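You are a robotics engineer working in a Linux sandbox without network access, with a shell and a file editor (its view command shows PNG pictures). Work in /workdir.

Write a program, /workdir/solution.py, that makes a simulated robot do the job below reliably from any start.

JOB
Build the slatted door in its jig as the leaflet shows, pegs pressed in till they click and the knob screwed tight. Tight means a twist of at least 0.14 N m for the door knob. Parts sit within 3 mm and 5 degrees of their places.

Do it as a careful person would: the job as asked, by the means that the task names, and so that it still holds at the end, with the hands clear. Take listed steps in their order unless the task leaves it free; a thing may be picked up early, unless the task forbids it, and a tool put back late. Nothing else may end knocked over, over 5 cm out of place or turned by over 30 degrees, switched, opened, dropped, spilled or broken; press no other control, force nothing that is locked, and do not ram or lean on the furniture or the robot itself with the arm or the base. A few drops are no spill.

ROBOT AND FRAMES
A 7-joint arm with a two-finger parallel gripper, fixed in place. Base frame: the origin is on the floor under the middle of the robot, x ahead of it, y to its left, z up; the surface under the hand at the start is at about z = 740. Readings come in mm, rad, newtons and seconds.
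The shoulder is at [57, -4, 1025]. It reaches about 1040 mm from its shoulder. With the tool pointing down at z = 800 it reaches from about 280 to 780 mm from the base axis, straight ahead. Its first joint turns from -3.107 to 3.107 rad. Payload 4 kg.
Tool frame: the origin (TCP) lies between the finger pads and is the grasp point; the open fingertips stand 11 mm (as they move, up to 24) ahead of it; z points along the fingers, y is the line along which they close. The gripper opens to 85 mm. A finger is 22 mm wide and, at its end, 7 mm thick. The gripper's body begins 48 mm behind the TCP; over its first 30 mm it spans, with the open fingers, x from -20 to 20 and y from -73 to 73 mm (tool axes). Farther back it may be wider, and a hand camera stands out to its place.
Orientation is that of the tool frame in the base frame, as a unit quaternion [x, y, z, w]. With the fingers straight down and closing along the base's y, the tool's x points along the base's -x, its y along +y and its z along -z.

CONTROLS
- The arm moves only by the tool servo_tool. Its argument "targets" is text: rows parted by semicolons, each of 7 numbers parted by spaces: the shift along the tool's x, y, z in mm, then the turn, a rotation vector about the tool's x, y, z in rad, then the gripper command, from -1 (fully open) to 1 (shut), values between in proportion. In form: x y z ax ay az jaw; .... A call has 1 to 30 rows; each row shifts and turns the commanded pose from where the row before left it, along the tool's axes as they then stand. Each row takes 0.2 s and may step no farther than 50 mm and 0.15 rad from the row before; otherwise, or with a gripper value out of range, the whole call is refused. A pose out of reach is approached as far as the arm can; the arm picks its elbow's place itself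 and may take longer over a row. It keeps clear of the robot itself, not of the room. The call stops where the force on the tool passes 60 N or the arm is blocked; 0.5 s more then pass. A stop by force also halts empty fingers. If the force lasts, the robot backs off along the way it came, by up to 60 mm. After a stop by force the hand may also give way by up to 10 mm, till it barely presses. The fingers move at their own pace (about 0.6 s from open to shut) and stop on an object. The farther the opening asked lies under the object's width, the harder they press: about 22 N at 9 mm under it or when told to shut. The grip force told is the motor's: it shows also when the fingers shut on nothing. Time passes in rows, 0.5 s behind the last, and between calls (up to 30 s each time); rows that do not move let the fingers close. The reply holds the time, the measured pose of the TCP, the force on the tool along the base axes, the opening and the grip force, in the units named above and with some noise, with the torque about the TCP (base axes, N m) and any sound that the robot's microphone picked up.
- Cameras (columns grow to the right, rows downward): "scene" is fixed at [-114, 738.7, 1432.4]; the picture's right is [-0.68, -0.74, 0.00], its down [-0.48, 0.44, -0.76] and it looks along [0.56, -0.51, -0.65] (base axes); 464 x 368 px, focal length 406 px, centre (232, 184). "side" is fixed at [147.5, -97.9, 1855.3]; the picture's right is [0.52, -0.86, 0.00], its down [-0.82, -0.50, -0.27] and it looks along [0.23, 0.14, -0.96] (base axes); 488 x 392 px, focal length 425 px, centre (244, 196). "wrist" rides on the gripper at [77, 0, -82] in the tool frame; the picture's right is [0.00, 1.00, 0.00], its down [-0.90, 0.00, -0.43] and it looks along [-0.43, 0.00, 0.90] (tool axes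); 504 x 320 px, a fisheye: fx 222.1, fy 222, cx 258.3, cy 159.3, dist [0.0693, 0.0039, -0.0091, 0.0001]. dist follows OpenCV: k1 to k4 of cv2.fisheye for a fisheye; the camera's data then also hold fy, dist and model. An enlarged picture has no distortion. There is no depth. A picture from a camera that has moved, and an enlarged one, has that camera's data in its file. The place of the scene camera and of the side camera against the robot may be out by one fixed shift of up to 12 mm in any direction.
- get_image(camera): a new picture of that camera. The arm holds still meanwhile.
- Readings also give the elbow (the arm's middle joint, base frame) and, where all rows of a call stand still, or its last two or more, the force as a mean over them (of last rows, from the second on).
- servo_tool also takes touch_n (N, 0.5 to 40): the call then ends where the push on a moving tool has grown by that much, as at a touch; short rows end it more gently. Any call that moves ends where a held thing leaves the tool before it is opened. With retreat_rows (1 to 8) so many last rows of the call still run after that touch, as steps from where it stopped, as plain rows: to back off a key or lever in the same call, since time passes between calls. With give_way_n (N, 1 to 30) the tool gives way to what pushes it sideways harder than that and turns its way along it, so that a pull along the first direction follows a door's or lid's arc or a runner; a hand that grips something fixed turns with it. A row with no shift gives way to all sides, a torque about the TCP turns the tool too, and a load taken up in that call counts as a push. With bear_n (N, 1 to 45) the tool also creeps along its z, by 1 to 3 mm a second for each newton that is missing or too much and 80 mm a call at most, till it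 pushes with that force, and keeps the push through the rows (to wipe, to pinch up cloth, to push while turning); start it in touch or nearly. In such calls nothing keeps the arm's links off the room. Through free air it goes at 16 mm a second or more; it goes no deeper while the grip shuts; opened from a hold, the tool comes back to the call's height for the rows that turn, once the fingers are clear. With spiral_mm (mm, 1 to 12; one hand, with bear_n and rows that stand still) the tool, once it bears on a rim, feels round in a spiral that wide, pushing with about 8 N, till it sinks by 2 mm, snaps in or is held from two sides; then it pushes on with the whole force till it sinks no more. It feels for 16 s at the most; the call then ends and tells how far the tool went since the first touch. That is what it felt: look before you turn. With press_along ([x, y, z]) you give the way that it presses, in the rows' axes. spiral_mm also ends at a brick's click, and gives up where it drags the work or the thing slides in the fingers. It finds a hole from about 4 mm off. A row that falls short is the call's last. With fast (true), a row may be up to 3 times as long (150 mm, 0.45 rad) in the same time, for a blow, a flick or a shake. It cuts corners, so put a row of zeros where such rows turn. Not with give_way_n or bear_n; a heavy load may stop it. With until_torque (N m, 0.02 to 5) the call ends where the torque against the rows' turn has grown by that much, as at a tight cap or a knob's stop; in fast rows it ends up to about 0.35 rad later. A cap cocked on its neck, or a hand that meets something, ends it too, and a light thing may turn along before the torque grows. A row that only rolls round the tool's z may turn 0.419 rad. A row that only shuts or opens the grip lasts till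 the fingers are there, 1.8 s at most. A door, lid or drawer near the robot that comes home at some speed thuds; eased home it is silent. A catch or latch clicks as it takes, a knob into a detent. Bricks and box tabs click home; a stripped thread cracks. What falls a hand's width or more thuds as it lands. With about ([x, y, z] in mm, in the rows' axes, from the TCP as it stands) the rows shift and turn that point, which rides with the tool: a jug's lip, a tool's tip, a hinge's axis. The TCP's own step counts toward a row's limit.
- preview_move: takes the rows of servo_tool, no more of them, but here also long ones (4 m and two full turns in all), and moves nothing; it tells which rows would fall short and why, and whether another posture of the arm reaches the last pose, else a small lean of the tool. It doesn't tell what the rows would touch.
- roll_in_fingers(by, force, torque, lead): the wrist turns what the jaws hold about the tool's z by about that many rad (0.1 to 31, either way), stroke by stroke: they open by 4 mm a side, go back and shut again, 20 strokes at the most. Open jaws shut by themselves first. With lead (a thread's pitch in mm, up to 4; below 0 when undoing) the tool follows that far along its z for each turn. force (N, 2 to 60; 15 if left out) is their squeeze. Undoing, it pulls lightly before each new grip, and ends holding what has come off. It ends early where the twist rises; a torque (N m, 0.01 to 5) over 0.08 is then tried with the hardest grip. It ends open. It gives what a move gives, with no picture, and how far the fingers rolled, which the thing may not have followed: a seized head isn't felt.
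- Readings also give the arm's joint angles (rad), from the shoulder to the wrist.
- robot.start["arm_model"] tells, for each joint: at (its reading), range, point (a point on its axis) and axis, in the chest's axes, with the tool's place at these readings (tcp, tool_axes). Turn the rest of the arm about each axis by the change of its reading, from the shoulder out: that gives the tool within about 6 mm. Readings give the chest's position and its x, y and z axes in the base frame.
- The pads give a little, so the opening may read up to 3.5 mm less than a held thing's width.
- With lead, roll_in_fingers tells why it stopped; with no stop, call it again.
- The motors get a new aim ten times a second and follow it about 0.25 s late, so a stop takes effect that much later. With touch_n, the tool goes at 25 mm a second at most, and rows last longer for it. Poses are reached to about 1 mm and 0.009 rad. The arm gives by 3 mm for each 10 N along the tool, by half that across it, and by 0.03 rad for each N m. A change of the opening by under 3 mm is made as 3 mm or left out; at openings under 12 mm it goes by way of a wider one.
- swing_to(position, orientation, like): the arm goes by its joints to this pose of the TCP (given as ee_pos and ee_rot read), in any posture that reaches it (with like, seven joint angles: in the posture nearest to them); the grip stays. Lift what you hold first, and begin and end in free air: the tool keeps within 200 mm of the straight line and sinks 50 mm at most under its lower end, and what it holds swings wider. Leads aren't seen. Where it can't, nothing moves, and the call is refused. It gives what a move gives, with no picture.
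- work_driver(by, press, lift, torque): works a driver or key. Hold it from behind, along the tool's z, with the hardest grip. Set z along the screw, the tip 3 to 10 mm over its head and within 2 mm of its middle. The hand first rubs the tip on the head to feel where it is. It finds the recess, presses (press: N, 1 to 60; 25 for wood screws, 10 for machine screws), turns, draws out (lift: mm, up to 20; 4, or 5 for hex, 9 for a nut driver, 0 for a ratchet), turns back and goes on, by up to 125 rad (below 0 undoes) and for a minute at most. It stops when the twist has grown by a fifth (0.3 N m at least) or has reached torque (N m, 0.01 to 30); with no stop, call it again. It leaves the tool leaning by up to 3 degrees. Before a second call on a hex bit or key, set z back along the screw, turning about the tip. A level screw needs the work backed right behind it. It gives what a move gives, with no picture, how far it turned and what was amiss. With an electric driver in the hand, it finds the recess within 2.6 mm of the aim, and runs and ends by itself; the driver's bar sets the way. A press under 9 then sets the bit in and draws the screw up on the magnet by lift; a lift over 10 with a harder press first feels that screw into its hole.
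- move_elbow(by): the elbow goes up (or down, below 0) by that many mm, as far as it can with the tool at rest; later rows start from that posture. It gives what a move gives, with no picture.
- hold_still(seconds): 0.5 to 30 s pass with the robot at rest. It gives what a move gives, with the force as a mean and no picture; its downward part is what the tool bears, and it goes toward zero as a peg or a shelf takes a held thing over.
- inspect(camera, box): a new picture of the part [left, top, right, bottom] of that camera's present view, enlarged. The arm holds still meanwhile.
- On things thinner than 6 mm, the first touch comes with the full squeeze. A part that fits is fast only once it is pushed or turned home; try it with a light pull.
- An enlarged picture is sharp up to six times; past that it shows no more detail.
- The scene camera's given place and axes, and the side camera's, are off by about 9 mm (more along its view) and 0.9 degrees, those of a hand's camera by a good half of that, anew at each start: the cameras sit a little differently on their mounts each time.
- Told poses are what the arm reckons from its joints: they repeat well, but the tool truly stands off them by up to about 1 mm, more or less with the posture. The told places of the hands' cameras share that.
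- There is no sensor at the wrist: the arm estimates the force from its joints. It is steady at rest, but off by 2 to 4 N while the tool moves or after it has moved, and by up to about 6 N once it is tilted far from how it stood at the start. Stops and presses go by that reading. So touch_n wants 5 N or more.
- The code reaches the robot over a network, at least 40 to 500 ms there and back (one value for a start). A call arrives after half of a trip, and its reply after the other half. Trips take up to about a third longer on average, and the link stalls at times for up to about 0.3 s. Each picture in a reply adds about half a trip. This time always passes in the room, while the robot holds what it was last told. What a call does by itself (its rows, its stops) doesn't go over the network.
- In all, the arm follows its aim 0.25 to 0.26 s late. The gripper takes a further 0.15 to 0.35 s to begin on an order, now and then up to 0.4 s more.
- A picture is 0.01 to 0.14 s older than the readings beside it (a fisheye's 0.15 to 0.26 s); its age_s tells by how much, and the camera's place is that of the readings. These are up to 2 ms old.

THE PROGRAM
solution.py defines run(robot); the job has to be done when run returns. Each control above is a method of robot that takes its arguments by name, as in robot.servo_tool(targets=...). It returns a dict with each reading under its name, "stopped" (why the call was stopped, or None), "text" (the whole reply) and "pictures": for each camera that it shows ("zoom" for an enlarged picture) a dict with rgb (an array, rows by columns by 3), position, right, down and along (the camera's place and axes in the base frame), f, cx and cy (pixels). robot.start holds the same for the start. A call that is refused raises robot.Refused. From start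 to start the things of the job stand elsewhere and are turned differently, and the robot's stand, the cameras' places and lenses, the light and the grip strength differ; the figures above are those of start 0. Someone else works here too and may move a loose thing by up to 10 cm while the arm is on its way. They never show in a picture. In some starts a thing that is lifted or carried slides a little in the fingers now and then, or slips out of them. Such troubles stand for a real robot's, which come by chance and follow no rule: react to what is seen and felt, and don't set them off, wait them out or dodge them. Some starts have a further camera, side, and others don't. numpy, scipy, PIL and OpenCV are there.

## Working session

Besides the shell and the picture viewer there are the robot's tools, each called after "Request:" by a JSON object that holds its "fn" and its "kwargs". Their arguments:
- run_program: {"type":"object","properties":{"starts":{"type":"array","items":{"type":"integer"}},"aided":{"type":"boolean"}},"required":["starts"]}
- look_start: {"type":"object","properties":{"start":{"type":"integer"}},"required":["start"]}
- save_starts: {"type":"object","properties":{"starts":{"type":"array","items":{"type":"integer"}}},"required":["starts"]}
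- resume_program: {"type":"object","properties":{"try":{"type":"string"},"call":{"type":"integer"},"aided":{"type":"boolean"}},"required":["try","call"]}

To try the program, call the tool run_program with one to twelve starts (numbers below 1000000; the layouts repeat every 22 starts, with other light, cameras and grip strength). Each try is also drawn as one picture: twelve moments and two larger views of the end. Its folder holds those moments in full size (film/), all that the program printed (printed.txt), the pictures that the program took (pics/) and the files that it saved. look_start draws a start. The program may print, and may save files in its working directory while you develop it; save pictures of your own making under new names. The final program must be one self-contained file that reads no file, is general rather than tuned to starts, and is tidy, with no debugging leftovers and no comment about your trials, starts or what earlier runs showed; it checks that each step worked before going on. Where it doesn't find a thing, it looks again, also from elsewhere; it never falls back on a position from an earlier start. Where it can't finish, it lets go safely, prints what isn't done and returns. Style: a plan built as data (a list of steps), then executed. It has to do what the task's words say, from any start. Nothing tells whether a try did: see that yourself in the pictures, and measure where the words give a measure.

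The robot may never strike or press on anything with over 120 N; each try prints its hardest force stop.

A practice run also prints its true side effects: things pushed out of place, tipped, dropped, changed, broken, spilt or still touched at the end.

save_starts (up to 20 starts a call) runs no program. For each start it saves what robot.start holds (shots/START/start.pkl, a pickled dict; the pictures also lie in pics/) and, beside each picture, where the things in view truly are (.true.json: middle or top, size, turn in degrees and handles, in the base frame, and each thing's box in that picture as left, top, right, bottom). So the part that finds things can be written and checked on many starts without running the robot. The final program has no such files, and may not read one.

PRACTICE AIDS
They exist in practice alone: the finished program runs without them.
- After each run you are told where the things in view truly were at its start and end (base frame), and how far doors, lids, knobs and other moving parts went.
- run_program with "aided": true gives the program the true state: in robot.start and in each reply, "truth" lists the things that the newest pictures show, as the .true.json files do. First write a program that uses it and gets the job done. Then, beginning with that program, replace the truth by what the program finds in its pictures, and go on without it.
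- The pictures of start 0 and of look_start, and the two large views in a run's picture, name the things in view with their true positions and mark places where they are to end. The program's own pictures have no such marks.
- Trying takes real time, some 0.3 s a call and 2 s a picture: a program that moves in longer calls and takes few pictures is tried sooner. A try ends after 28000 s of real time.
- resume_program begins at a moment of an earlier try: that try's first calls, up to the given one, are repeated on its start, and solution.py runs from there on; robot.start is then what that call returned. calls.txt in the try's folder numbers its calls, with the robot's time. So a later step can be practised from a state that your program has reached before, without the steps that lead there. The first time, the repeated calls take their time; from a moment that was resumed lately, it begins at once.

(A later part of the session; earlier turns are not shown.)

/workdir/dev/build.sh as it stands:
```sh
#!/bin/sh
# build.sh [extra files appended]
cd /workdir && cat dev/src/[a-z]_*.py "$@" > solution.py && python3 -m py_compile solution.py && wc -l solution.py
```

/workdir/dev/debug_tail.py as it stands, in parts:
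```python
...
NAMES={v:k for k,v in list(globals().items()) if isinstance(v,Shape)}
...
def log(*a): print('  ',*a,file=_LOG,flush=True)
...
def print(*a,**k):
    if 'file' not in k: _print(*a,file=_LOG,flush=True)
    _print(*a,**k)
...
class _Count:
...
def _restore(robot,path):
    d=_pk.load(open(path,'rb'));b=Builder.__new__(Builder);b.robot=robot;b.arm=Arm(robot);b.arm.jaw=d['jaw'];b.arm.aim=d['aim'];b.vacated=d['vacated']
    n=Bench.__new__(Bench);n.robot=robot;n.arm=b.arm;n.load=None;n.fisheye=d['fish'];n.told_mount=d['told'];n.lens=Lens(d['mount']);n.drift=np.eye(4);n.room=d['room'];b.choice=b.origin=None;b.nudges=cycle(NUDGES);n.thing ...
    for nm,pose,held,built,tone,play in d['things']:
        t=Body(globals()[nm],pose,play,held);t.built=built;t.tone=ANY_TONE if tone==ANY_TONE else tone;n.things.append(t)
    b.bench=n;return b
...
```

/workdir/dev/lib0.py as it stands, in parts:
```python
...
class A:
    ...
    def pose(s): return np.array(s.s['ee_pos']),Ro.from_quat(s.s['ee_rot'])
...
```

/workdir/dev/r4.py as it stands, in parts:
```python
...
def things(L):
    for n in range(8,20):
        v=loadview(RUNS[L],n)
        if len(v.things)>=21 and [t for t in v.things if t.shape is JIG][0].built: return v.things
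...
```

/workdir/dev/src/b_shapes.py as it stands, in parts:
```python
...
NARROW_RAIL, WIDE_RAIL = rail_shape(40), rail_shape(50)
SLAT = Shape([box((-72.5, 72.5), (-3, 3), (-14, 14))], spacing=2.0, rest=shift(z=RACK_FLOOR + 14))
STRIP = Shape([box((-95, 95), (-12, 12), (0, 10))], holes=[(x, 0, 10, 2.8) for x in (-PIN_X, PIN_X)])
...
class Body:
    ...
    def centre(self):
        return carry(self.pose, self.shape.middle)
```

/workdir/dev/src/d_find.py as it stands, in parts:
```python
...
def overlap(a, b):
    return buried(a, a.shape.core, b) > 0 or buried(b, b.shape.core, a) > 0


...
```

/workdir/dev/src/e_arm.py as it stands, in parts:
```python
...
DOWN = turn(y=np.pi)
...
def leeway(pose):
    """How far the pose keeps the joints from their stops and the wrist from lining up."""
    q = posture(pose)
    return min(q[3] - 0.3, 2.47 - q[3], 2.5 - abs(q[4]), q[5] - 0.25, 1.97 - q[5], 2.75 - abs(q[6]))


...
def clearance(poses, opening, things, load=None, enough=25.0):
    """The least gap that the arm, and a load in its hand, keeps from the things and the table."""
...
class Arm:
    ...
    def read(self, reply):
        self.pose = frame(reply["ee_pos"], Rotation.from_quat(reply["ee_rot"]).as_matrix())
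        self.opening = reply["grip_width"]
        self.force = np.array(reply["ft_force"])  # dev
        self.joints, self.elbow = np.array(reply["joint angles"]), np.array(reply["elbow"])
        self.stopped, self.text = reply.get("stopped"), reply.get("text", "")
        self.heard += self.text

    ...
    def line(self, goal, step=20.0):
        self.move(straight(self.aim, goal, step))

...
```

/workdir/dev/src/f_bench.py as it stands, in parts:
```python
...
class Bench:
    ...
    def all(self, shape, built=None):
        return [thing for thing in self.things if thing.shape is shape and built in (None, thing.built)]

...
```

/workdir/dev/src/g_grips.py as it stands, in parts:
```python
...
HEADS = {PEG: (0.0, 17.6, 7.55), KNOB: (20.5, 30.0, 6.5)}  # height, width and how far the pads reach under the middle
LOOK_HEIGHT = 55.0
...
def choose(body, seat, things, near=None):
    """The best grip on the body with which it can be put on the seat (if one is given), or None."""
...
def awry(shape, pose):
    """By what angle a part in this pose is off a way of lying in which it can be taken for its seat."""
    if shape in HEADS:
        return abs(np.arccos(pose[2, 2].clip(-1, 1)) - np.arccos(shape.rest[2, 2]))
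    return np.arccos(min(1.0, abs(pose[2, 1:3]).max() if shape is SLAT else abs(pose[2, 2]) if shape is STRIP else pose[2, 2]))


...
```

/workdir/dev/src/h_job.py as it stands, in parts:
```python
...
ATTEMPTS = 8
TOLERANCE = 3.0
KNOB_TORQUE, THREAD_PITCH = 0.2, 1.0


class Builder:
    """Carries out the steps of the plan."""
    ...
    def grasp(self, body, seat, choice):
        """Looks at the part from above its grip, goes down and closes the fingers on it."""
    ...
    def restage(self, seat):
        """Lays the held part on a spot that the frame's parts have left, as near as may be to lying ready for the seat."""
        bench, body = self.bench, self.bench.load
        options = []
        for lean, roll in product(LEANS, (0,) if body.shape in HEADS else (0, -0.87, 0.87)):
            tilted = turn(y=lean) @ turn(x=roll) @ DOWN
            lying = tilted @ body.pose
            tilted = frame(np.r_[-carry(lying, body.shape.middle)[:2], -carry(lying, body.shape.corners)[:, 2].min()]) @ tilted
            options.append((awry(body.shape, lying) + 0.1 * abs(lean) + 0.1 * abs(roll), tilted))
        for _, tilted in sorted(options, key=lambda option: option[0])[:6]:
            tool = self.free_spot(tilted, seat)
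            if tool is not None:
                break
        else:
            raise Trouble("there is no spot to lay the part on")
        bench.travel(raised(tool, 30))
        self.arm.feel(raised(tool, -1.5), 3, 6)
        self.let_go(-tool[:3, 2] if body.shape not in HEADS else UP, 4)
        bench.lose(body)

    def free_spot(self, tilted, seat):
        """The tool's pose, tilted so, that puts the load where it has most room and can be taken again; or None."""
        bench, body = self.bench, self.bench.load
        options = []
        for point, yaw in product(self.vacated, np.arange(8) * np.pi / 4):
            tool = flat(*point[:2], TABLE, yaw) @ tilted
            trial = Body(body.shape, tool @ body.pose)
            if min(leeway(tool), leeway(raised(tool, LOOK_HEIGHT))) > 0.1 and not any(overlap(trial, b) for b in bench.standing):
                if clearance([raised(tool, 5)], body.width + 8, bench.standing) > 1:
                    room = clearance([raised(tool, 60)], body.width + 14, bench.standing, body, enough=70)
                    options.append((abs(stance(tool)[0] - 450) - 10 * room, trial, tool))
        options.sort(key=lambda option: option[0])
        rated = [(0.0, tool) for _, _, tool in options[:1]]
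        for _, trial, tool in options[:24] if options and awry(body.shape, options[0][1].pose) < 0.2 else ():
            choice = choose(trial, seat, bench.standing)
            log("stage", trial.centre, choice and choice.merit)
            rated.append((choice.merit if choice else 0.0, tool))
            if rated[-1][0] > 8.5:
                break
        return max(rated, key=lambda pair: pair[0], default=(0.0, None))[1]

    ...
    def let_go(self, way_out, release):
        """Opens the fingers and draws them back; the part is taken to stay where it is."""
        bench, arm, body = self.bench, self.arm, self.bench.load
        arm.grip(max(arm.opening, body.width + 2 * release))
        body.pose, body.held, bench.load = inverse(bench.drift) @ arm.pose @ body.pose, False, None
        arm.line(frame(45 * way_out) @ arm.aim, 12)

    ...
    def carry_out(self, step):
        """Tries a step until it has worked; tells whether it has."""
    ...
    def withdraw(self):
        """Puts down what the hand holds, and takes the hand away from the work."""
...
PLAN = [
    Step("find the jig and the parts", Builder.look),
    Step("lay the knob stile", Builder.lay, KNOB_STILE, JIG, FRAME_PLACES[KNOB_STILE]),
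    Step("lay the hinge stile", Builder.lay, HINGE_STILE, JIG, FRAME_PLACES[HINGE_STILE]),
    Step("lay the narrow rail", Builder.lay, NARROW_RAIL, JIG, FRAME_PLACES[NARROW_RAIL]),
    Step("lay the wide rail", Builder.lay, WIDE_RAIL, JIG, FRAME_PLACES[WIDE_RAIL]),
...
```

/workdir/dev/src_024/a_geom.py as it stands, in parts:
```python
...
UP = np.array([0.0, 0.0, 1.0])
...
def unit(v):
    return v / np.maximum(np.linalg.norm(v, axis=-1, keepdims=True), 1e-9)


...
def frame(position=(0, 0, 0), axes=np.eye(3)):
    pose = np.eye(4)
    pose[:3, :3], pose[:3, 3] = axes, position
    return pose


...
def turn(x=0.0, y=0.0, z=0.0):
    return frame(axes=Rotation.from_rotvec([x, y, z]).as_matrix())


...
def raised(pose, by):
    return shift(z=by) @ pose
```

```bash
cd /workdir && cp -r dev/src dev/src_029 && python3 - <<'E'
import re
p='dev/src/g_grips.py';s=open(p).read()
s=s.replace('''    return np.arccos(min(1.0, abs(pose[2, 1:3]).max() if shape is SLAT else abs(pose[2, 2]) if shape is STRIP else pose[2, 2]))
''','''    upright = abs(pose[2, 1:3]).max() if shape is SLAT else abs(pose[2, 2]) if shape is STRIP else pose[2, 2]
    return np.arccos(np.clip(upright, -1, 1))


def way_back(shape, tool):
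    """How the hand leaves a part laid on the table: fingers one over the other go back level, and so tip it over."""
    if shape in HEADS:
        return UP
    return -unit(tool[:3, 2] * (1, 1, 0.12 if abs(tool[2, 1]) > 0.5 else 1))
''')
open(p,'w').write(s)
p='dev/src/h_job.py';s=open(p).read()
s=s.replace('''            tilted = turn(y=lean) @ turn(x=roll) @ DOWN
''','''            tilted = turn(x=roll) @ turn(y=lean) @ DOWN
''')
s=s.replace('''            options.append((awry(body.shape, lying) + 0.1 * abs(lean) + 0.1 * abs(roll), tilted))
''','''            slope = 0 if body.shape in HEADS else abs(lying[2, 0])
            options.append((awry(body.shape, lying) + 5 * slope + 0.1 * abs(lean) + 0.1 * abs(roll), tilted))
''')
s=s.replace('''        self.let_go(-tool[:3, 2] if body.shape not in HEADS else UP, 4)
''','''        self.let_go(way_back(body.shape, tool), 4)
''')
s=s.replace('''            if min(leeway(tool), leeway(raised(tool, LOOK_HEIGHT))) > 0.1 and not any(overlap(trial, b) for b in bench.standing):
                if clearance([raised(tool, 5)], body.width + 8, bench.standing) > 1:
''','''            way = [raised(tool, 5), frame(DRAW_BACK * way_back(body.shape, tool)) @ raised(tool, 5), raised(tool, LOOK_HEIGHT)]
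            if min(map(leeway, way)) > 0.1 and not any(overlap(trial, thing) for thing in bench.standing):
                if clearance(way, body.width + 8, bench.standing) > 1:
''')
s=s.replace('''arm.line(frame(45 * way_out) @ arm.aim, 12)''','''arm.line(frame(DRAW_BACK * way_out) @ arm.aim, 12)''')
s=s.replace('''TOLERANCE = 3.0
''','''TOLERANCE = 3.0
DRAW_BACK = 45.0
''')
open(p,'w').write(s)
E
diff -r dev/src_029 dev/src
cat > dev/t_flip.py <<'E'
_awry=awry
def _spoil(b,shape,times):
    """development: turns a bar the wrong way up with the program's own tipping move"""
    global awry
    bench=b.bench
    for k in range(times):
        body=sorted(bench.all(shape,built=False),key=lambda t:(not t.fallen,np.hypot(*t.centre[:2])))[0]
        choice=choose(body,None,bench.standing)
        b.grasp(body,None,choice);b.arm.line(frame(LOOK_HEIGHT*b.choice.away)@b.arm.aim,12)
        awry=lambda shape,pose:4-_awry(shape,pose)
        try: b.restage(None)
        finally: awry=_awry
        log('SPOILED',NAMES[shape],[t.pose[2,:3] for t in bench.all(shape,built=False)])
def run(robot):
    cv2.setNumThreads(1)
    robot=_Count(robot);b=Builder(robot)
    b.carry_out(PLAN[0])
    for i in (1,2,3,4):
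        try:
            if i>1: _spoil(b,PLAN[i].shape,2)
        except Trouble as e: print('spoil',e)
        print(PLAN[i].name,b.carry_out(PLAN[i]))
    b.withdraw();log('END')
E
cat > dev/t_res2.py <<'E'
def run(robot):
    cv2.setNumThreads(1)
    robot=_Count(robot)
    b=_restore(robot,'/workdir/runs/029_start53/state04.pkl');b.arm.aim=b.arm.pose;b.arm.jaw=-1
    b.bench.things.remove(b.bench.all(WIDE_RAIL)[0])
    print(b.carry_out(PLAN[4]));b.withdraw()
E
dev/build.sh dev/debug_tail.py dev/t_res2.py
```

```text
diff -r dev/src_029/g_grips.py dev/src/g_grips.py
180c180,188
<     return np.arccos(min(1.0, abs(pose[2, 1:3]).max() if shape is SLAT else abs(pose[2, 2]) if shape is STRIP else pose[2, 2]))
---
>     upright = abs(pose[2, 1:3]).max() if shape is SLAT else abs(pose[2, 2]) if shape is STRIP else pose[2, 2]
>     return np.arccos(np.clip(upright, -1, 1))
> 
> 
> def way_back(shape, tool):
>     """How the hand leaves a part laid on the table: fingers one over the other go back level, and so tip it over."""
>     if shape in HEADS:
>         return UP
>     return -unit(tool[:3, 2] * (1, 1, 0.12 if abs(tool[2, 1]) > 0.5 else 1))
diff -r dev/src_029/h_job.py dev/src/h_job.py
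5a6
> DRAW_BACK = 45.0
111c112
<             tilted = turn(y=lean) @ turn(x=roll) @ DOWN
---
>             tilted = turn(x=roll) @ turn(y=lean) @ DOWN
114c115,116
<             options.append((awry(body.shape, lying) + 0.1 * abs(lean) + 0.1 * abs(roll), tilted))
---
>             slope = 0 if body.shape in HEADS else abs(lying[2, 0])
>             options.append((awry(body.shape, lying) + 5 * slope + 0.1 * abs(lean) + 0.1 * abs(roll), tilted))
123c125
<         self.let_go(-tool[:3, 2] if body.shape not in HEADS else UP, 4)
---
>         self.let_go(way_back(body.shape, tool), 4)
133,134c135,137
<             if min(leeway(tool), leeway(raised(tool, LOOK_HEIGHT))) > 0.1 and not any(overlap(trial, b) for b in bench.standing):
<                 if clearance([raised(tool, 5)], body.width + 8, bench.standing) > 1:
---
>             way = [raised(tool, 5), frame(DRAW_BACK * way_back(body.shape, tool)) @ raised(tool, 5), raised(tool, LOOK_HEIGHT)]
>             if min(map(leeway, way)) > 0.1 and not any(overlap(trial, thing) for thing in bench.standing):
>                 if clearance(way, body.width + 8, bench.standing) > 1:
154c157
<         arm.line(frame(45 * way_out) @ arm.aim, 12)
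---
>         arm.line(frame(DRAW_BACK * way_out) @ arm.aim, 12)
1953 solution.py
```

Request:
{"fn": "resume_program", "kwargs": {"try": "029_start53", "call": 102}}

```text
start 53: the program ran to its end; ended at 443 s after 65 calls; force stops 0; side effects: none; picture: runs/030_start53/film.png
truly, at the start (base frame, mm): knob stile middle [484.0, 282.0, 761.0], turned 0.0 degrees; hinge stile middle [463.0, 354.0, 760.0], turned 4.0 degrees; narrow door rail middle [413.0, 430.0, 755.0], turned -87.0 degrees; wide door rail middle [375.0, 573.0, 755.0], turned 139.0 degrees; door slat middle [555.0, -191.0, 762.0], turned -158.0 degrees; door slat middle [566.0, -225.0, 762.0], turned -158.0 degrees; door slat middle [576.0, -258.0, 762.0], turned -156.0 degrees; door slat middle [586.0, -292.0, 762.0], turned -156.0 degrees; door slat middle [597.0, -325.0, 762.0], turned -156.0 degrees; door slat middle [607.0, -359.0, 762.0], turned -156.0 degrees; door slat middle [617.0, -392.0, 762.0], turned -156.0 degrees; cover strip middle [297.0, 5.0, 745.0], turned -83.0 degrees; cover strip middle [393.0, -286.0, 745.0], turned -83.0 degrees; walnut peg middle [619.0, 598.0, 747.0], turned 174.0 degrees; walnut peg middle [684.0, 292.0, 747.0], turned 39.0 degrees; walnut peg middle [495.0, 226.0, 747.0], turned -155.0 degrees
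truly, at the end (base frame, mm): knob stile middle [396.0, 45.0, 772.0], turned -90.0 degrees; hinge stile middle [573.0, 45.0, 771.0], turned -90.0 degrees; narrow door rail middle [484.0, 166.0, 767.0], turned 90.0 degrees; wide door rail middle [483.0, -70.0, 767.0], turned 90.0 degrees; door slat middle [555.0, -191.0, 762.0], turned -158.0 degrees; door slat middle [566.0, -225.0, 762.0], turned -158.0 degrees; door slat middle [576.0, -258.0, 762.0], turned -156.0 degrees; door slat middle [586.0, -292.0, 762.0], turned -156.0 degrees; door slat middle [597.0, -325.0, 762.0], turned -156.0 degrees; door slat middle [607.0, -359.0, 762.0], turned -156.0 degrees; door slat middle [617.0, -392.0, 762.0], turned -156.0 degrees; cover strip middle [297.0, 5.0, 745.0], turned -83.0 degrees; cover strip middle [393.0, -286.0, 745.0], turned -83.0 degrees; walnut peg middle [619.0, 598.0, 747.0], turned 174.0 degrees; walnut peg middle [684.0, 292.0, 747.0], turned 39.0 degrees; walnut peg middle [495.0, 226.0, 747.0], turned -155.0 degrees
True
```

```bash
cd /workdir && cat runs/030_start53/log.txt | grep -v confirm; dev/build.sh dev/debug_tail.py dev/t_flip.py
```

```text
   [259.4] [405.6, 403.4, 936.5] 85.1 1.50 times; it has an f, cx and cy of its own
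   seated WIDE_RAIL 0.00 [0.0 0.0 0.0 | 0 0 0]
   fallen WIDE_RAIL [0, 1, 2] 0.91 [297.9  590.   755.08] up [-0.  0. -1.] 0.91 [297.9  590.   755.07] up [ 0. -0. -1.]
   search [0, 1, 2] missing []
   spot WIDE_RAIL 3 0.99/204 [0.1 0.1 0.3 | 1 -0 0]
   choice 7.2 [50.  7.  0.] stance [635.91   1.19 775.94  -0.    -0.     2.78] q [ 1.19  1.03  0.    1.05  0.    1.06 -0.37]
   gripped 49.9 err [0.3 0.2 -0.2 | -2 -2 -5] [0.6 0.6 1. ]
   [308.4] [413.5, 298.7, 782.3] 49.9 stopped in row 12: TOUCH
   seated WIDE_RAIL 0.09 [0.6 0.3 -0.1 | -4 0 -7]
   fallen WIDE_RAIL [4, 5, 6] 0.99 [413.15 305.02 765.17] up [-0. -1. -0.] 0.99 [413.15 305.02 765.17] up [ 0.  1. -0.]
   search [4, 5, 6] missing []
   spot WIDE_RAIL 7 1.00/136 [0.3 -0.2 0.0 | 1 -2 -1]
   choice 7.2 [30.  7.  0.] stance [466.27   0.71 799.13   0.    -0.     2.43] q [ 0.71  0.68  0.    1.77 -0.    0.69 -0.71]
   gripped 29.9 err [0.2 0.5 -0.1 | 0 1 -0] [ 1.8  0.8 -1.2]
   [368.8] [410.9, 327.7, 819.3] 29.9 out of reach, approached as far as the arm can: row 1
   elbow [ 0.35  0.96  0.09  1.51 -0.84  1.33 -2.14] [ 0.3   0.96  0.    1.5  -0.78  1.29 -2.18]
   [372.3] [410.6, 328.4, 789.6] 29.9 stopped in row 12: TOUCH
   [393.1] [448.5, 215.5, 912.2] 85.1 out of reach, approached as far as the arm can: row 1
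   elbow [-0.15  0.68 -0.27  1.72 -0.65  1.13  1.86] [ 0.02  0.66  0.    1.73 -0.79  1.23  1.98]
   seated WIDE_RAIL 0.00 [0.0 0.0 0.0 | 0 0 0]
   fallen WIDE_RAIL [8, 9, 10] 1.00 [404.02 334.25 754.94] up [-0. -0.  1.] 1.00 [404.02 334.25 754.94] up [0. 0. 1.]
   search [8, 9, 10] missing []
   spot WIDE_RAIL 11 0.99/214 [0.4 0.7 -0.2 | 1 0 1]
   choice 11.2 [50.  7.  0.] stance [479.05   0.77 775.9   -0.    -0.     3.15] q [0.77 0.75 0.   1.73 0.   0.66 0.01]
   gripped 49.9 err [0.0 -0.1 -0.4 | 3 -0 -5] [2.6 0.7 0.8]
   held 12 [0.9] [0.3 -0.0 -0.2 | -0 -3 5]
   door 12 drift [0.0 -0.3 -0.1 | -0 0 -0] KNOB 0.83/103 [-0.14  0.09 -0.  ] HING 1.00/61 [-0.32 -0.08  0.  ]
   down [0.3 0.8 7.4] [-0.2 -0.3 0.2 | -4 1 -1] None
   held 13 [0.96] [0.2 0.0 -0.1 | 0 -8 1]
   proud 1.1 short 0
   door 14 drift [0.0 -0.5 -0.3 | 0 -0 -0] KNOB 0.81/172 [-0.33 -0.15  0.  ] HING 0.94/89 [-0.41  0.17  0.  ]
   check 14 0.91 [-0.2 -0.4 -0.2 | -3 -4 -1]
   misfit 0.8
True
1970 solution.py
```

Request:
{"fn": "run_program", "kwargs": {"starts": [0,2,5,7,10,13,16,18]}}

```text
start 0: the program ran to its end; ended at 1050 s after 405 calls; force stops 0; side effects: none; picture: runs/031_start0/film.png
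truly, at the start (base frame, mm): knob stile middle [430.0, 265.0, 761.0], turned -3.0 degrees; hinge stile middle [410.0, 340.0, 760.0], turned -2.0 degrees; narrow door rail middle [359.0, 413.0, 755.0], turned -91.0 degrees; wide door rail middle [374.0, 535.0, 755.0], turned -118.0 degrees; door slat middle [630.0, -135.0, 762.0], turned -92.0 degrees; door slat middle [630.0, -170.0, 762.0], turned -92.0 degrees; door slat middle [631.0, -205.0, 762.0], turned -89.0 degrees; door slat middle [632.0, -240.0, 762.0], turned -89.0 degrees; door slat middle [632.0, -275.0, 762.0], turned -89.0 degrees; door slat middle [633.0, -310.0, 762.0], turned -89.0 degrees; door slat middle [633.0, -345.0, 762.0], turned -90.0 degrees; cover strip middle [335.0, -232.0, 745.0], turned -86.0 degrees; cover strip middle [407.0, -256.0, 745.0], turned -84.0 degrees; walnut peg middle [706.0, 504.0, 747.0], turned 60.0 degrees; walnut peg middle [683.0, 550.0, 747.0], turned -8.0 degrees; walnut peg middle [648.0, 373.0, 747.0], turned -135.0 degrees
truly, at the end (base frame, mm): knob stile middle [345.0, 45.0, 773.0], turned -90.0 degrees; hinge stile middle [523.0, 45.0, 772.0], turned -90.0 degrees; narrow door rail middle [432.0, 166.0, 767.0], turned -90.0 degrees; wide door rail middle [432.0, -71.0, 767.0], turned 90.0 degrees; door slat middle [630.0, -135.0, 762.0], turned -92.0 degrees; door slat middle [630.0, -170.0, 762.0], turned -92.0 degrees; door slat middle [631.0, -205.0, 762.0], turned -89.0 degrees; door slat middle [632.0, -240.0, 762.0], turned -89.0 degrees; door slat middle [632.0, -275.0, 762.0], turned -89.0 degrees; door slat middle [633.0, -310.0, 762.0], turned -89.0 degrees; door slat middle [633.0, -345.0, 762.0], turned -90.0 degrees; cover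 strip middle [335.0, -232.0, 745.0], turned -86.0 degrees; cover strip middle [407.0, -256.0, 745.0], turned -84.0 degrees; walnut peg middle [706.0, 504.0, 747.0], turned 60.0 degrees; walnut peg middle [683.0, 550.0, 747.0], turned -8.0 degrees; walnut peg middle [648.0, 373.0, 747.0], turned -135.0 degrees
lay the knob stile True
lay the hinge stile True
lay the narrow rail: the fingers met something
lay the narrow rail True
lay the wide rail True

start 2: the program ran to its end; ended at 1013 s after 371 calls; force stops 0; side effects: none; picture: runs/031_start2/film.png
truly, at the start (base frame, mm): knob stile middle [461.0, 115.0, 761.0], turned -3.0 degrees; hinge stile middle [457.0, 206.0, 759.0], turned -179.0 degrees; narrow door rail middle [423.0, 279.0, 755.0], turned -91.0 degrees; wide door rail middle [432.0, 376.0, 755.0], turned 74.0 degrees; door slat middle [577.0, -346.0, 762.0], turned -140.0 degrees; door slat middle [588.0, -379.0, 762.0], turned -140.0 degrees; door slat middle [598.0, -413.0, 762.0], turned -140.0 degrees; door slat middle [608.0, -446.0, 762.0], turned -140.0 degrees; door slat middle [619.0, -479.0, 762.0], turned -140.0 degrees; door slat middle [629.0, -513.0, 762.0], turned -140.0 degrees; door slat middle [639.0, -546.0, 762.0], turned -140.0 degrees; cover strip middle [381.0, -440.0, 745.0], turned -83.0 degrees; cover strip middle [443.0, -430.0, 745.0], turned -83.0 degrees; walnut peg middle [796.0, 214.0, 747.0], turned 26.0 degrees; walnut peg middle [681.0, 3.0, 747.0], turned -112.0 degrees; walnut peg middle [724.0, 84.0, 747.0], turned 125.0 degrees
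truly, at the end (base frame, mm): knob stile middle [396.0, -104.0, 773.0], turned -90.0 degrees; hinge stile middle [573.0, -104.0, 772.0], turned -90.0 degrees; narrow door rail middle [482.0, 16.0, 767.0], turned -90.0 degrees; wide door rail middle [483.0, -220.0, 767.0], turned -90.0 degrees; door slat middle [577.0, -346.0, 762.0], turned -140.0 degrees; door slat middle [588.0, -379.0, 762.0], turned -140.0 degrees; door slat middle [598.0, -413.0, 762.0], turned -140.0 degrees; door slat middle [608.0, -446.0, 762.0], turned -140.0 degrees; door slat middle [619.0, -479.0, 762.0], turned -140.0 degrees; door slat middle [629.0, -513.0, 762.0], turned -140.0 degrees; door slat middle [639.0, -546.0, 762.0], turned -140.0 degrees; cover strip middle [381.0, -440.0, 745.0], turned -83.0 degrees; cover strip middle [443.0, -430.0, 745.0], turned -83.0 degrees; walnut peg middle [796.0, 214.0, 747.0], turned 26.0 degrees; walnut peg middle [681.0, 3.0, 747.0], turned -112.0 degrees; walnut peg middle [724.0, 84.0, 747.0], turned 125.0 degrees
lay the knob stile True
lay the hinge stile True
lay the narrow rail True
lay the wide rail: the fingers met something
lay the wide rail True

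start 5: the program ran to its end; ended at 705 s after 258 calls; force stops 0; side effects: none; picture: runs/031_start5/film.png
truly, at the start (base frame, mm): knob stile middle [473.0, 222.0, 761.0], turned 0.0 degrees; hinge stile middle [527.0, 291.0, 760.0], turned -2.0 degrees; narrow door rail middle [418.0, 372.0, 755.0], turned -86.0 degrees; wide door rail middle [401.0, 466.0, 755.0], turned 82.0 degrees; door slat middle [506.0, -260.0, 762.0], turned -180.0 degrees; door slat middle [514.0, -294.0, 762.0], turned -180.0 degrees; door slat middle [522.0, -328.0, 762.0], turned -180.0 degrees; door slat middle [530.0, -362.0, 762.0], turned -180.0 degrees; door slat middle [538.0, -396.0, 762.0], turned -180.0 degrees; door slat middle [546.0, -430.0, 762.0], turned -180.0 degrees; door slat middle [554.0, -464.0, 762.0], turned -180.0 degrees; cover strip middle [310.0, -70.0, 745.0], turned 75.0 degrees; cover strip middle [335.0, -350.0, 745.0], turned 100.0 degrees; walnut peg middle [488.0, 173.0, 747.0], turned 62.0 degrees; walnut peg middle [768.0, 337.0, 747.0], turned 26.0 degrees; walnut peg middle [713.0, 533.0, 747.0], turned 148.0 degrees
truly, at the end (base frame, mm): knob stile middle [396.0, -5.0, 773.0], turned -90.0 degrees; hinge stile middle [573.0, -5.0, 771.0], turned -90.0 degrees; narrow door rail middle [483.0, 116.0, 767.0], turned -90.0 degrees; wide door rail middle [483.0, -121.0, 767.0], turned 90.0 degrees; door slat middle [506.0, -260.0, 762.0], turned -180.0 degrees; door slat middle [514.0, -294.0, 762.0], turned -180.0 degrees; door slat middle [522.0, -328.0, 762.0], turned -180.0 degrees; door slat middle [530.0, -362.0, 762.0], turned -180.0 degrees; door slat middle [538.0, -396.0, 762.0], turned -180.0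 degrees; door slat middle [546.0, -430.0, 762.0], turned -180.0 degrees; door slat middle [554.0, -464.0, 762.0], turned -180.0 degrees; cover strip middle [310.0, -70.0, 745.0], turned 75.0 degrees; cover strip middle [335.0, -350.0, 745.0], turned 100.0 degrees; walnut peg middle [488.0, 173.0, 747.0], turned 63.0 degrees; walnut peg middle [768.0, 337.0, 747.0], turned 26.0 degrees; walnut peg middle [713.0, 533.0, 747.0], turned 148.0 degrees
lay the knob stile True
lay the hinge stile True
lay the narrow rail True
spoil the arm stopped short (stopped in row 7: the held thing left the tool; the commanded pose is now the measured one)
lay the wide rail: the part did not go in as it was held
lay the wide rail True

start 7: the program crashed; ended at 556 s after 216 calls; force stops 0; side effects: none; picture: runs/031_start7/film.png
truly, at the start (base frame, mm): knob stile middle [577.0, 259.0, 761.0], turned 0.0 degrees; hinge stile middle [526.0, 329.0, 760.0], turned -1.0 degrees; narrow door rail middle [527.0, 397.0, 755.0], turned -88.0 degrees; wide door rail middle [519.0, 496.0, 755.0], turned -84.0 degrees; door slat middle [722.0, -168.0, 762.0], turned -76.0 degrees; door slat middle [711.0, -201.0, 762.0], turned -76.0 degrees; door slat middle [701.0, -235.0, 762.0], turned -76.0 degrees; door slat middle [691.0, -268.0, 762.0], turned -76.0 degrees; door slat middle [680.0, -302.0, 762.0], turned -76.0 degrees; door slat middle [670.0, -335.0, 762.0], turned -76.0 degrees; door slat middle [660.0, -369.0, 762.0], turned -73.0 degrees; cover strip middle [634.0, -488.0, 745.0], turned 5.0 degrees; cover strip middle [502.0, -251.0, 745.0], turned -116.0 degrees; walnut peg middle [627.0, 612.0, 747.0], turned 76.0 degrees; walnut peg middle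 [743.0, 195.0, 748.0], turned 3.0 degrees; walnut peg middle [809.0, 425.0, 747.0], turned 36.0 degrees
truly, at the end (base frame, mm): knob stile middle [496.0, 45.0, 773.0], turned -90.0 degrees; hinge stile middle [455.0, 345.0, 756.0], turned 2.0 degrees; narrow door rail middle [527.0, 397.0, 755.0], turned -88.0 degrees; wide door rail middle [519.0, 496.0, 755.0], turned -84.0 degrees; door slat middle [722.0, -168.0, 762.0], turned -76.0 degrees; door slat middle [711.0, -201.0, 762.0], turned -76.0 degrees; door slat middle [701.0, -235.0, 762.0], turned -76.0 degrees; door slat middle [691.0, -268.0, 762.0], turned -76.0 degrees; door slat middle [680.0, -302.0, 762.0], turned -76.0 degrees; door slat middle [670.0, -335.0, 762.0], turned -76.0 degrees; door slat middle [660.0, -369.0, 762.0], turned -73.0 degrees; cover strip middle [634.0, -488.0, 745.0], turned 5.0 degrees; cover strip middle [502.0, -251.0, 745.0], turned -116.0 degrees; walnut peg middle [627.0, 612.0, 747.0], turned 76.0 degrees; walnut peg middle [743.0, 195.0, 748.0], turned 3.0 degrees; walnut peg middle [809.0, 425.0, 747.0], turned 36.0 degrees
lay the knob stile True
Traceback (most recent call last):
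  File "solution.py", line 1969, in run
    print(PLAN[i].name,b.carry_out(PLAN[i]))
                       ~~~~~~~~~~~^^^^^^^^^
  File "solution.py", line 1823, in carry_out
    step.action(self, step)
    ~~~~~~~~~~~^^^^^^^^^^^^
  File "solution.py", line 1733, in lay
    body = self.bring_in(step, TOLERANCE)
  File "solution.py", line 1659, in bring_in
    self.insert(step)
    ~~~~~~~~~~~^^^^^^
  File "solution.py", line 1607, in insert
    if body.shape is SLAT and not body.fallen:
       ^^^^^^^^^^
AttributeError: 'NoneType' object has no attribute 'shape'

start 10: the program ran to its end; ended at 984 s after 360 calls; force stops 0; side effects: none; picture: runs/031_start10/film.png
truly, at the start (base frame, mm): knob stile middle [477.0, 273.0, 761.0], turned -1.0 degrees; hinge stile middle [443.0, 356.0, 760.0], turned 0.0 degrees; narrow door rail middle [433.0, 422.0, 755.0], turned -90.0 degrees; wide door rail middle [433.0, 497.0, 755.0], turned -90.0 degrees; door slat middle [576.0, -173.0, 762.0], turned 180.0 degrees; door slat middle [572.0, -208.0, 762.0], turned 180.0 degrees; door slat middle [568.0, -243.0, 762.0], turned 180.0 degrees; door slat middle [564.0, -278.0, 762.0], turned 180.0 degrees; door slat middle [560.0, -312.0, 762.0], turned 180.0 degrees; door slat middle [556.0, -347.0, 762.0], turned 180.0 degrees; door slat middle [553.0, -382.0, 762.0], turned 180.0 degrees; cover strip middle [338.0, -267.0, 745.0], turned -65.0 degrees; cover strip middle [441.0, -275.0, 745.0], turned -91.0 degrees; walnut peg middle [705.0, 317.0, 747.0], turned -112.0 degrees; walnut peg middle [470.0, 566.0, 747.0], turned -142.0 degrees; walnut peg middle [402.0, 216.0, 747.0], turned 36.0 degrees
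truly, at the end (base frame, mm): knob stile middle [396.0, 45.0, 772.0], turned -90.0 degrees; hinge stile middle [573.0, 45.0, 771.0], turned -90.0 degrees; narrow door rail middle [483.0, 166.0, 767.0], turned 90.0 degrees; wide door rail middle [483.0, -71.0, 767.0], turned -90.0 degrees; door slat middle [576.0, -173.0, 762.0], turned 180.0 degrees; door slat middle [572.0, -208.0, 762.0], turned 180.0 degrees; door slat middle [568.0, -243.0, 762.0], turned 180.0 degrees; door slat middle [564.0, -278.0, 762.0], turned 180.0 degrees; door slat middle [560.0, -312.0, 762.0], turned 180.0 degrees; door slat middle [556.0, -347.0, 762.0], turned 180.0 degrees; door slat middle [553.0, -382.0, 762.0], turned 180.0 degrees; cover strip middle [338.0, -267.0, 745.0], turned -65.0 degrees; cover strip middle [441.0, -275.0, 745.0], turned -91.0 degrees; walnut peg middle [705.0, 317.0, 747.0], turned -112.0 degrees; walnut peg middle [470.0, 566.0, 747.0], turned -142.0 degrees; walnut peg middle [402.0, 216.0, 747.0], turned 36.0 degrees
lay the knob stile True
lay the hinge stile True
lay the narrow rail: the fingers did not close on the part
lay the narrow rail True
lay the wide rail True

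start 13: the program ran to its end; ended at 951 s after 365 calls; force stops 0; side effects: none; picture: runs/031_start13/film.png
truly, at the start (base frame, mm): knob stile middle [497.0, 184.0, 761.0], turned 2.0 degrees; hinge stile middle [482.0, 255.0, 760.0], turned 0.0 degrees; narrow door rail middle [409.0, 342.0, 755.0], turned -99.0 degrees; wide door rail middle [430.0, 436.0, 755.0], turned -82.0 degrees; door slat middle [549.0, -277.0, 762.0], turned -158.0 degrees; door slat middle [556.0, -312.0, 762.0], turned -158.0 degrees; door slat middle [562.0, -346.0, 762.0], turned -156.0 degrees; door slat middle [568.0, -381.0, 762.0], turned -156.0 degrees; door slat middle [574.0, -415.0, 762.0], turned -156.0 degrees; door slat middle [581.0, -450.0, 762.0], turned -156.0 degrees; door slat middle [587.0, -484.0, 762.0], turned -157.0 degrees; cover strip middle [350.0, -473.0, 745.0], turned 97.0 degrees; cover strip middle [439.0, -527.0, 745.0], turned 93.0 degrees; walnut peg middle [719.0, 378.0, 747.0], turned -114.0 degrees; walnut peg middle [771.0, 229.0, 747.0], turned -27.0 degrees; walnut peg middle [745.0, 137.0, 747.0], turned 72.0 degrees
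truly, at the end (base frame, mm): knob stile middle [396.0, -54.0, 773.0], turned -90.0 degrees; hinge stile middle [573.0, -54.0, 772.0], turned -90.0 degrees; narrow door rail middle [484.0, 66.0, 767.0], turned 90.0 degrees; wide door rail middle [484.0, -170.0, 767.0], turned 90.0 degrees; door slat middle [549.0, -277.0, 762.0], turned -158.0 degrees; door slat middle [556.0, -312.0, 762.0], turned -158.0 degrees; door slat middle [562.0, -346.0, 762.0], turned -156.0 degrees; door slat middle [568.0, -381.0, 762.0], turned -156.0 degrees; door slat middle [574.0, -415.0, 762.0], turned -156.0 degrees; door slat middle [581.0, -450.0, 762.0], turned -156.0 degrees; door slat middle [587.0, -484.0, 762.0], turned -157.0 degrees; cover strip middle [350.0, -473.0, 745.0], turned 97.0 degrees; cover strip middle [439.0, -527.0, 745.0], turned 93.0 degrees; walnut peg middle [719.0, 378.0, 747.0], turned -114.0 degrees; walnut peg middle [771.0, 229.0, 747.0], turned -27.0 degrees; walnut peg middle [745.0, 137.0, 747.0], turned 72.0 degrees
lay the knob stile True
lay the hinge stile: the part was not where it had been
lay the hinge stile True
lay the narrow rail True
lay the wide rail True

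start 16: the program ran to its end; ended at 1179 s after 371 calls; force stops 0; side effects: none; picture: runs/031_start16/film.png
truly, at the start (base frame, mm): knob stile middle [194.0, 479.0, 761.0], turned 43.0 degrees; hinge stile middle [181.0, 583.0, 760.0], turned 45.0 degrees; narrow door rail middle [61.0, 572.0, 755.0], turned -39.0 degrees; wide door rail middle [-4.0, 686.0, 755.0], turned 106.0 degrees; door slat middle [585.0, 297.0, 762.0], turned -46.0 degrees; door slat middle [609.0, 272.0, 762.0], turned -46.0 degrees; door slat middle [634.0, 247.0, 762.0], turned -43.0 degrees; door slat middle [658.0, 222.0, 762.0], turned -43.0 degrees; door slat middle [683.0, 197.0, 762.0], turned -43.0 degrees; door slat middle [707.0, 171.0, 762.0], turned -94.0 degrees; door slat middle [731.0, 146.0, 762.0], turned -112.0 degrees; cover strip middle [495.0, 66.0, 745.0], turned -66.0 degrees; cover strip middle [566.0, 132.0, 745.0], turned -35.0 degrees; walnut peg middle [311.0, 610.0, 747.0], turned 140.0 degrees; walnut peg middle [373.0, 783.0, 747.0], turned 59.0 degrees; walnut peg middle [179.0, 865.0, 747.0], turned 132.0 degrees
truly, at the end (base frame, mm): knob stile middle [319.0, 312.0, 772.0], turned -45.0 degrees; hinge stile middle [444.0, 437.0, 771.0], turned -45.0 degrees; narrow door rail middle [295.0, 459.0, 767.0], turned -45.0 degrees; wide door rail middle [463.0, 292.0, 767.0], turned -45.0 degrees; door slat middle [585.0, 297.0, 762.0], turned -46.0 degrees; door slat middle [609.0, 272.0, 762.0], turned -46.0 degrees; door slat middle [634.0, 247.0, 762.0], turned -43.0 degrees; door slat middle [658.0, 222.0, 762.0], turned -43.0 degrees; door slat middle [683.0, 197.0, 762.0], turned -43.0 degrees; door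 slat middle [707.0, 171.0, 762.0], turned -94.0 degrees; door slat middle [731.0, 146.0, 762.0], turned -112.0 degrees; cover strip middle [495.0, 66.0, 745.0], turned -66.0 degrees; cover strip middle [566.0, 132.0, 745.0], turned -35.0 degrees; walnut peg middle [311.0, 610.0, 747.0], turned 140.0 degrees; walnut peg middle [373.0, 783.0, 747.0], turned 59.0 degrees; walnut peg middle [179.0, 865.0, 747.0], turned 132.0 degrees
lay the knob stile: the arm stopped short (stopped in row 7: the held thing left the tool; the commanded pose is now the measured one)
lay the knob stile True
lay the hinge stile True
lay the narrow rail True
lay the wide rail True

start 18: the program ran to its end; ended at 931 s after 370 calls; force stops 0; side effects: none; picture: runs/031_start18/film.png
truly, at the start (base frame, mm): knob stile middle [412.0, 80.0, 760.0], turned 0.0 degrees; hinge stile middle [476.0, 192.0, 760.0], turned -1.0 degrees; narrow door rail middle [433.0, 272.0, 755.0], turned -90.0 degrees; wide door rail middle [451.0, 416.0, 755.0], turned -37.0 degrees; door slat middle [512.0, -315.0, 762.0], turned -107.0 degrees; door slat middle [509.0, -350.0, 762.0], turned -107.0 degrees; door slat middle [506.0, -385.0, 762.0], turned -94.0 degrees; door slat middle [503.0, -419.0, 762.0], turned -94.0 degrees; door slat middle [500.0, -454.0, 762.0], turned -141.0 degrees; door slat middle [497.0, -489.0, 762.0], turned -157.0 degrees; door slat middle [494.0, -524.0, 762.0], turned -157.0 degrees; cover strip middle [431.0, -629.0, 745.0], turned -148.0 degrees; cover strip middle [338.0, -373.0, 745.0], turned 102.0 degrees; walnut peg middle [700.0, 72.0, 747.0], turned 48.0 degrees; walnut peg middle [746.0, 141.0, 747.0], turned 142.0 degrees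; walnut peg middle [637.0, -6.0, 747.0], turned -13.0 degrees
truly, at the end (base frame, mm): knob stile middle [396.0, -104.0, 773.0], turned -90.0 degrees; hinge stile middle [573.0, -104.0, 772.0], turned -90.0 degrees; narrow door rail middle [483.0, 16.0, 767.0], turned -90.0 degrees; wide door rail middle [483.0, -220.0, 767.0], turned -90.0 degrees; door slat middle [512.0, -315.0, 762.0], turned -107.0 degrees; door slat middle [509.0, -350.0, 762.0], turned -107.0 degrees; door slat middle [506.0, -385.0, 762.0], turned -94.0 degrees; door slat middle [503.0, -419.0, 762.0], turned -94.0 degrees; door slat middle [500.0, -454.0, 762.0], turned -141.0 degrees; door slat middle [497.0, -489.0, 762.0], turned -157.0 degrees; door slat middle [494.0, -524.0, 762.0], turned -157.0 degrees; cover strip middle [431.0, -629.0, 745.0], turned -148.0 degrees; cover strip middle [338.0, -373.0, 745.0], turned 102.0 degrees; walnut peg middle [700.0, 72.0, 747.0], turned 48.0 degrees; walnut peg middle [746.0, 141.0, 747.0], turned 142.0 degrees; walnut peg middle [637.0, -6.0, 747.0], turned -13.0 degrees
lay the knob stile True
lay the hinge stile True
lay the narrow rail True
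lay the wide rail True
```

```bash
cd /workdir && grep -v "confirm\|elbow\|out of reach\|found\|seated" runs/031_start7/log.txt | cut -c1-190 | sed -n 12,100p
```

```text
   check 12 0.96 [0.2 0.4 -0.2 | 2 -3 -1]
   misfit 0.9
lay the knob stile True
   spot HINGE_STILE 13 0.93/276 [-0.6 0.1 -0.1 | 0 -0 -1]
   choice 7.1 [44.  7.  0.] stance [567.01   0.61 776.99   0.    -0.     2.52] q [ 0.61  0.89  0.    1.39 -0.    0.87 -0.62]
   gripped 43.9 err [0.5 -0.3 -0.5 | 3 1 -5] [0.2 0.6 1. ]
   fallen HINGE_STILE [14, 15, 16] 0.98 [456.03 303.45 765.09] up [ 0.  1. -0.] 0.57 [405.38 307.93 765.68] up [ 0.    0.97 -0.26]
   search [14, 15, 16] missing []
   SPOILED HINGE_STILE [array([ 0.,  1., -0.])]
   spot HINGE_STILE 17 1.00/150 [-0.3 0.1 -0.0 | 2 1 1]
   choice 7.1 [30.  7.  0.] stance [499.69   0.66 792.92   0.    -0.     2.48] q [ 0.66  0.75  0.    1.65 -0.    0.74 -0.66]
   gripped 30.1 err [0.2 -0.1 0.3 | -2 1 -1] [0.8 0.6 0.6]
   fallen HINGE_STILE [18, 19, 20] 0.96 [456.31 298.23 755.95] up [ 0.   -0.25 -0.97] 0.89 [456.34 304.03 757.46] up [-0.    0.25 -0.97]
   search [18, 19, 20] missing []
   SPOILED HINGE_STILE [array([ 0.  , -0.25, -0.97])]
   spot HINGE_STILE 21 0.97/191 [0.5 0.1 -0.0 | 2 -0 -0]
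   choice 6.9 [44.  7.  0.] stance [492.28   0.64 783.01   0.2   -0.15   2.49] q [ 0.5   0.71  0.    1.84 -0.46  0.51 -0.11]
   gripped 43.9 err [0.2 0.2 0.1 | 5 0 0] [ 1.2  0.7 -0.6]
   fallen HINGE_STILE [22, 23, 24] 0.93 [455.41 342.19 756.12] up [ 0.   -0.25 -0.97] 0.82 [455.14 348.   757.65] up [-0.    0.25 -0.97]
   search [22, 23, 24] missing []
   spot HINGE_STILE 25 0.98/191 [0.3 0.2 -0.1 | 3 0 -0]
   choice 6.8 [44.  7.  0.] stance [518.93   0.71 783.19   0.2   -0.16   2.47] q [ 0.58  0.74  0.    1.75 -0.42  0.55 -0.19]
   gripped 43.9 err [-0.0 -0.0 -0.2 | 7 -2 -1] [ 1.7  0.6 -1.1]
   fallen HINGE_STILE [26, 27, 28] 0.94 [456.35 341.94 756.06] up [ 0.   -0.25 -0.97] 0.84 [456.5  347.76 757.6 ] up [-0.    0.25 -0.97]
   search [26, 27, 28] missing []
   spot HINGE_STILE 29 1.00/185 [0.6 -0.0 -0.0 | 2 0 -0]
   choice 6.5 [44.  7.  0.] stance [521.04   0.71 784.57   0.29  -0.05   2.42] q [ 0.53  0.81  0.    1.61 -0.43  0.77 -0.23]
   gripped 43.9 err [-0.3 -0.5 -0.8 | 7 -3 -0] [ 1.   0.7 -1.1]
   fallen HINGE_STILE [30, 31, 32] 0.94 [455.75 345.09 755.97] up [ 0.   -0.25 -0.97] 0.83 [455.95 350.92 757.52] up [-0.    0.25 -0.97]
   search [30, 31, 32] missing []
   spot HINGE_STILE 33 1.00/185 [0.4 0.0 -0.1 | 1 1 0]
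   choice 6.1 [44.  7.  0.] stance [522.36   0.71 784.55   0.29  -0.06   2.41] q [ 0.54  0.81  0.    1.61 -0.44  0.77 -0.24]
   gripped 43.9 err [-0.7 0.0 -0.3 | 2 -4 1] [ 1.5  1.1 -0.3]
   fallen HINGE_STILE [34, 35, 36] 0.94 [456.76 340.49 756.03] up [ 0.   -0.25 -0.97] 0.84 [456.66 346.3  757.56] up [-0.    0.25 -0.97]
   search [34, 35, 36] missing []
   spot HINGE_STILE 37 0.99/191 [0.2 0.2 -0.1 | 1 2 0]
   choice 7.0 [44.  7.  0.] stance [518.73   0.71 783.13   0.19  -0.17   2.44] q [ 0.58  0.74  0.    1.76 -0.42  0.53 -0.22]
   gripped 43.9 err [-0.0 -0.5 0.1 | -2 5 5] [ 1.7  0.5 -0.7]
   fallen HINGE_STILE [38, 39, 40] 0.93 [455.73 341.3  755.99] up [ 0.   -0.25 -0.97] 0.82 [455.48 347.13 757.52] up [-0.    0.25 -0.97]
   search [38, 39, 40] missing []
   spot HINGE_STILE 41 0.98/191 [0.2 -0.4 0.0 | 2 1 -0]
   choice 7.1 [44.  7.  0.] stance [518.83   0.71 783.14   0.2   -0.16   2.47] q [ 0.58  0.74  0.    1.75 -0.42  0.55 -0.19]
   gripped 43.9 err [0.3 -0.6 -0.1 | 2 7 4] [ 1.1 -0.8  0.6]
   fallen HINGE_STILE [42, 43, 44] 0.91 [455.94 346.35 756.08] up [ 0.   -0.25 -0.97] 0.76 [455.73 352.2  757.57] up [-0.    0.25 -0.97]
   search [42, 43, 44] missing []
   spot HINGE_STILE 45 1.00/185 [0.7 0.0 -0.0 | 2 2 -1]
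   choice 6.0 [44.  7.  0.] stance [523.91   0.71 784.53   0.3   -0.03   2.48] q [ 0.54  0.82  0.    1.58 -0.42  0.81 -0.19]
   gripped 43.9 err [-0.3 -0.2 -0.7 | 5 0 2] [ 1.4 -0.5  0.1]
   fallen HINGE_STILE [46, 47, 48] 0.94 [454.9  342.49 755.97] up [ 0.   -0.25 -0.97] 0.83 [454.98 348.32 757.58] up [-0.    0.25 -0.97]
   search [46, 47, 48] missing []
   spot HINGE_STILE 49 1.00/191 [0.8 0.1 -0.1 | 2 0 -0]
   choice 7.0 [44.  7.  0.] stance [519.07   0.71 783.08   0.19  -0.17   2.41] q [ 0.59  0.74  0.    1.77 -0.42  0.52 -0.26]
   gripped 43.9 err [-0.0 -0.0 0.1 | 6 -1 -0] [0.2 0.6 1. ]
   fallen HINGE_STILE [50, 51, 52] 0.92 [455.11 344.39 756.05] up [ 0.   -0.25 -0.97] 0.78 [454.8  350.21 757.54] up [-0.    0.25 -0.97]
   search [50, 51, 52] missing []
```

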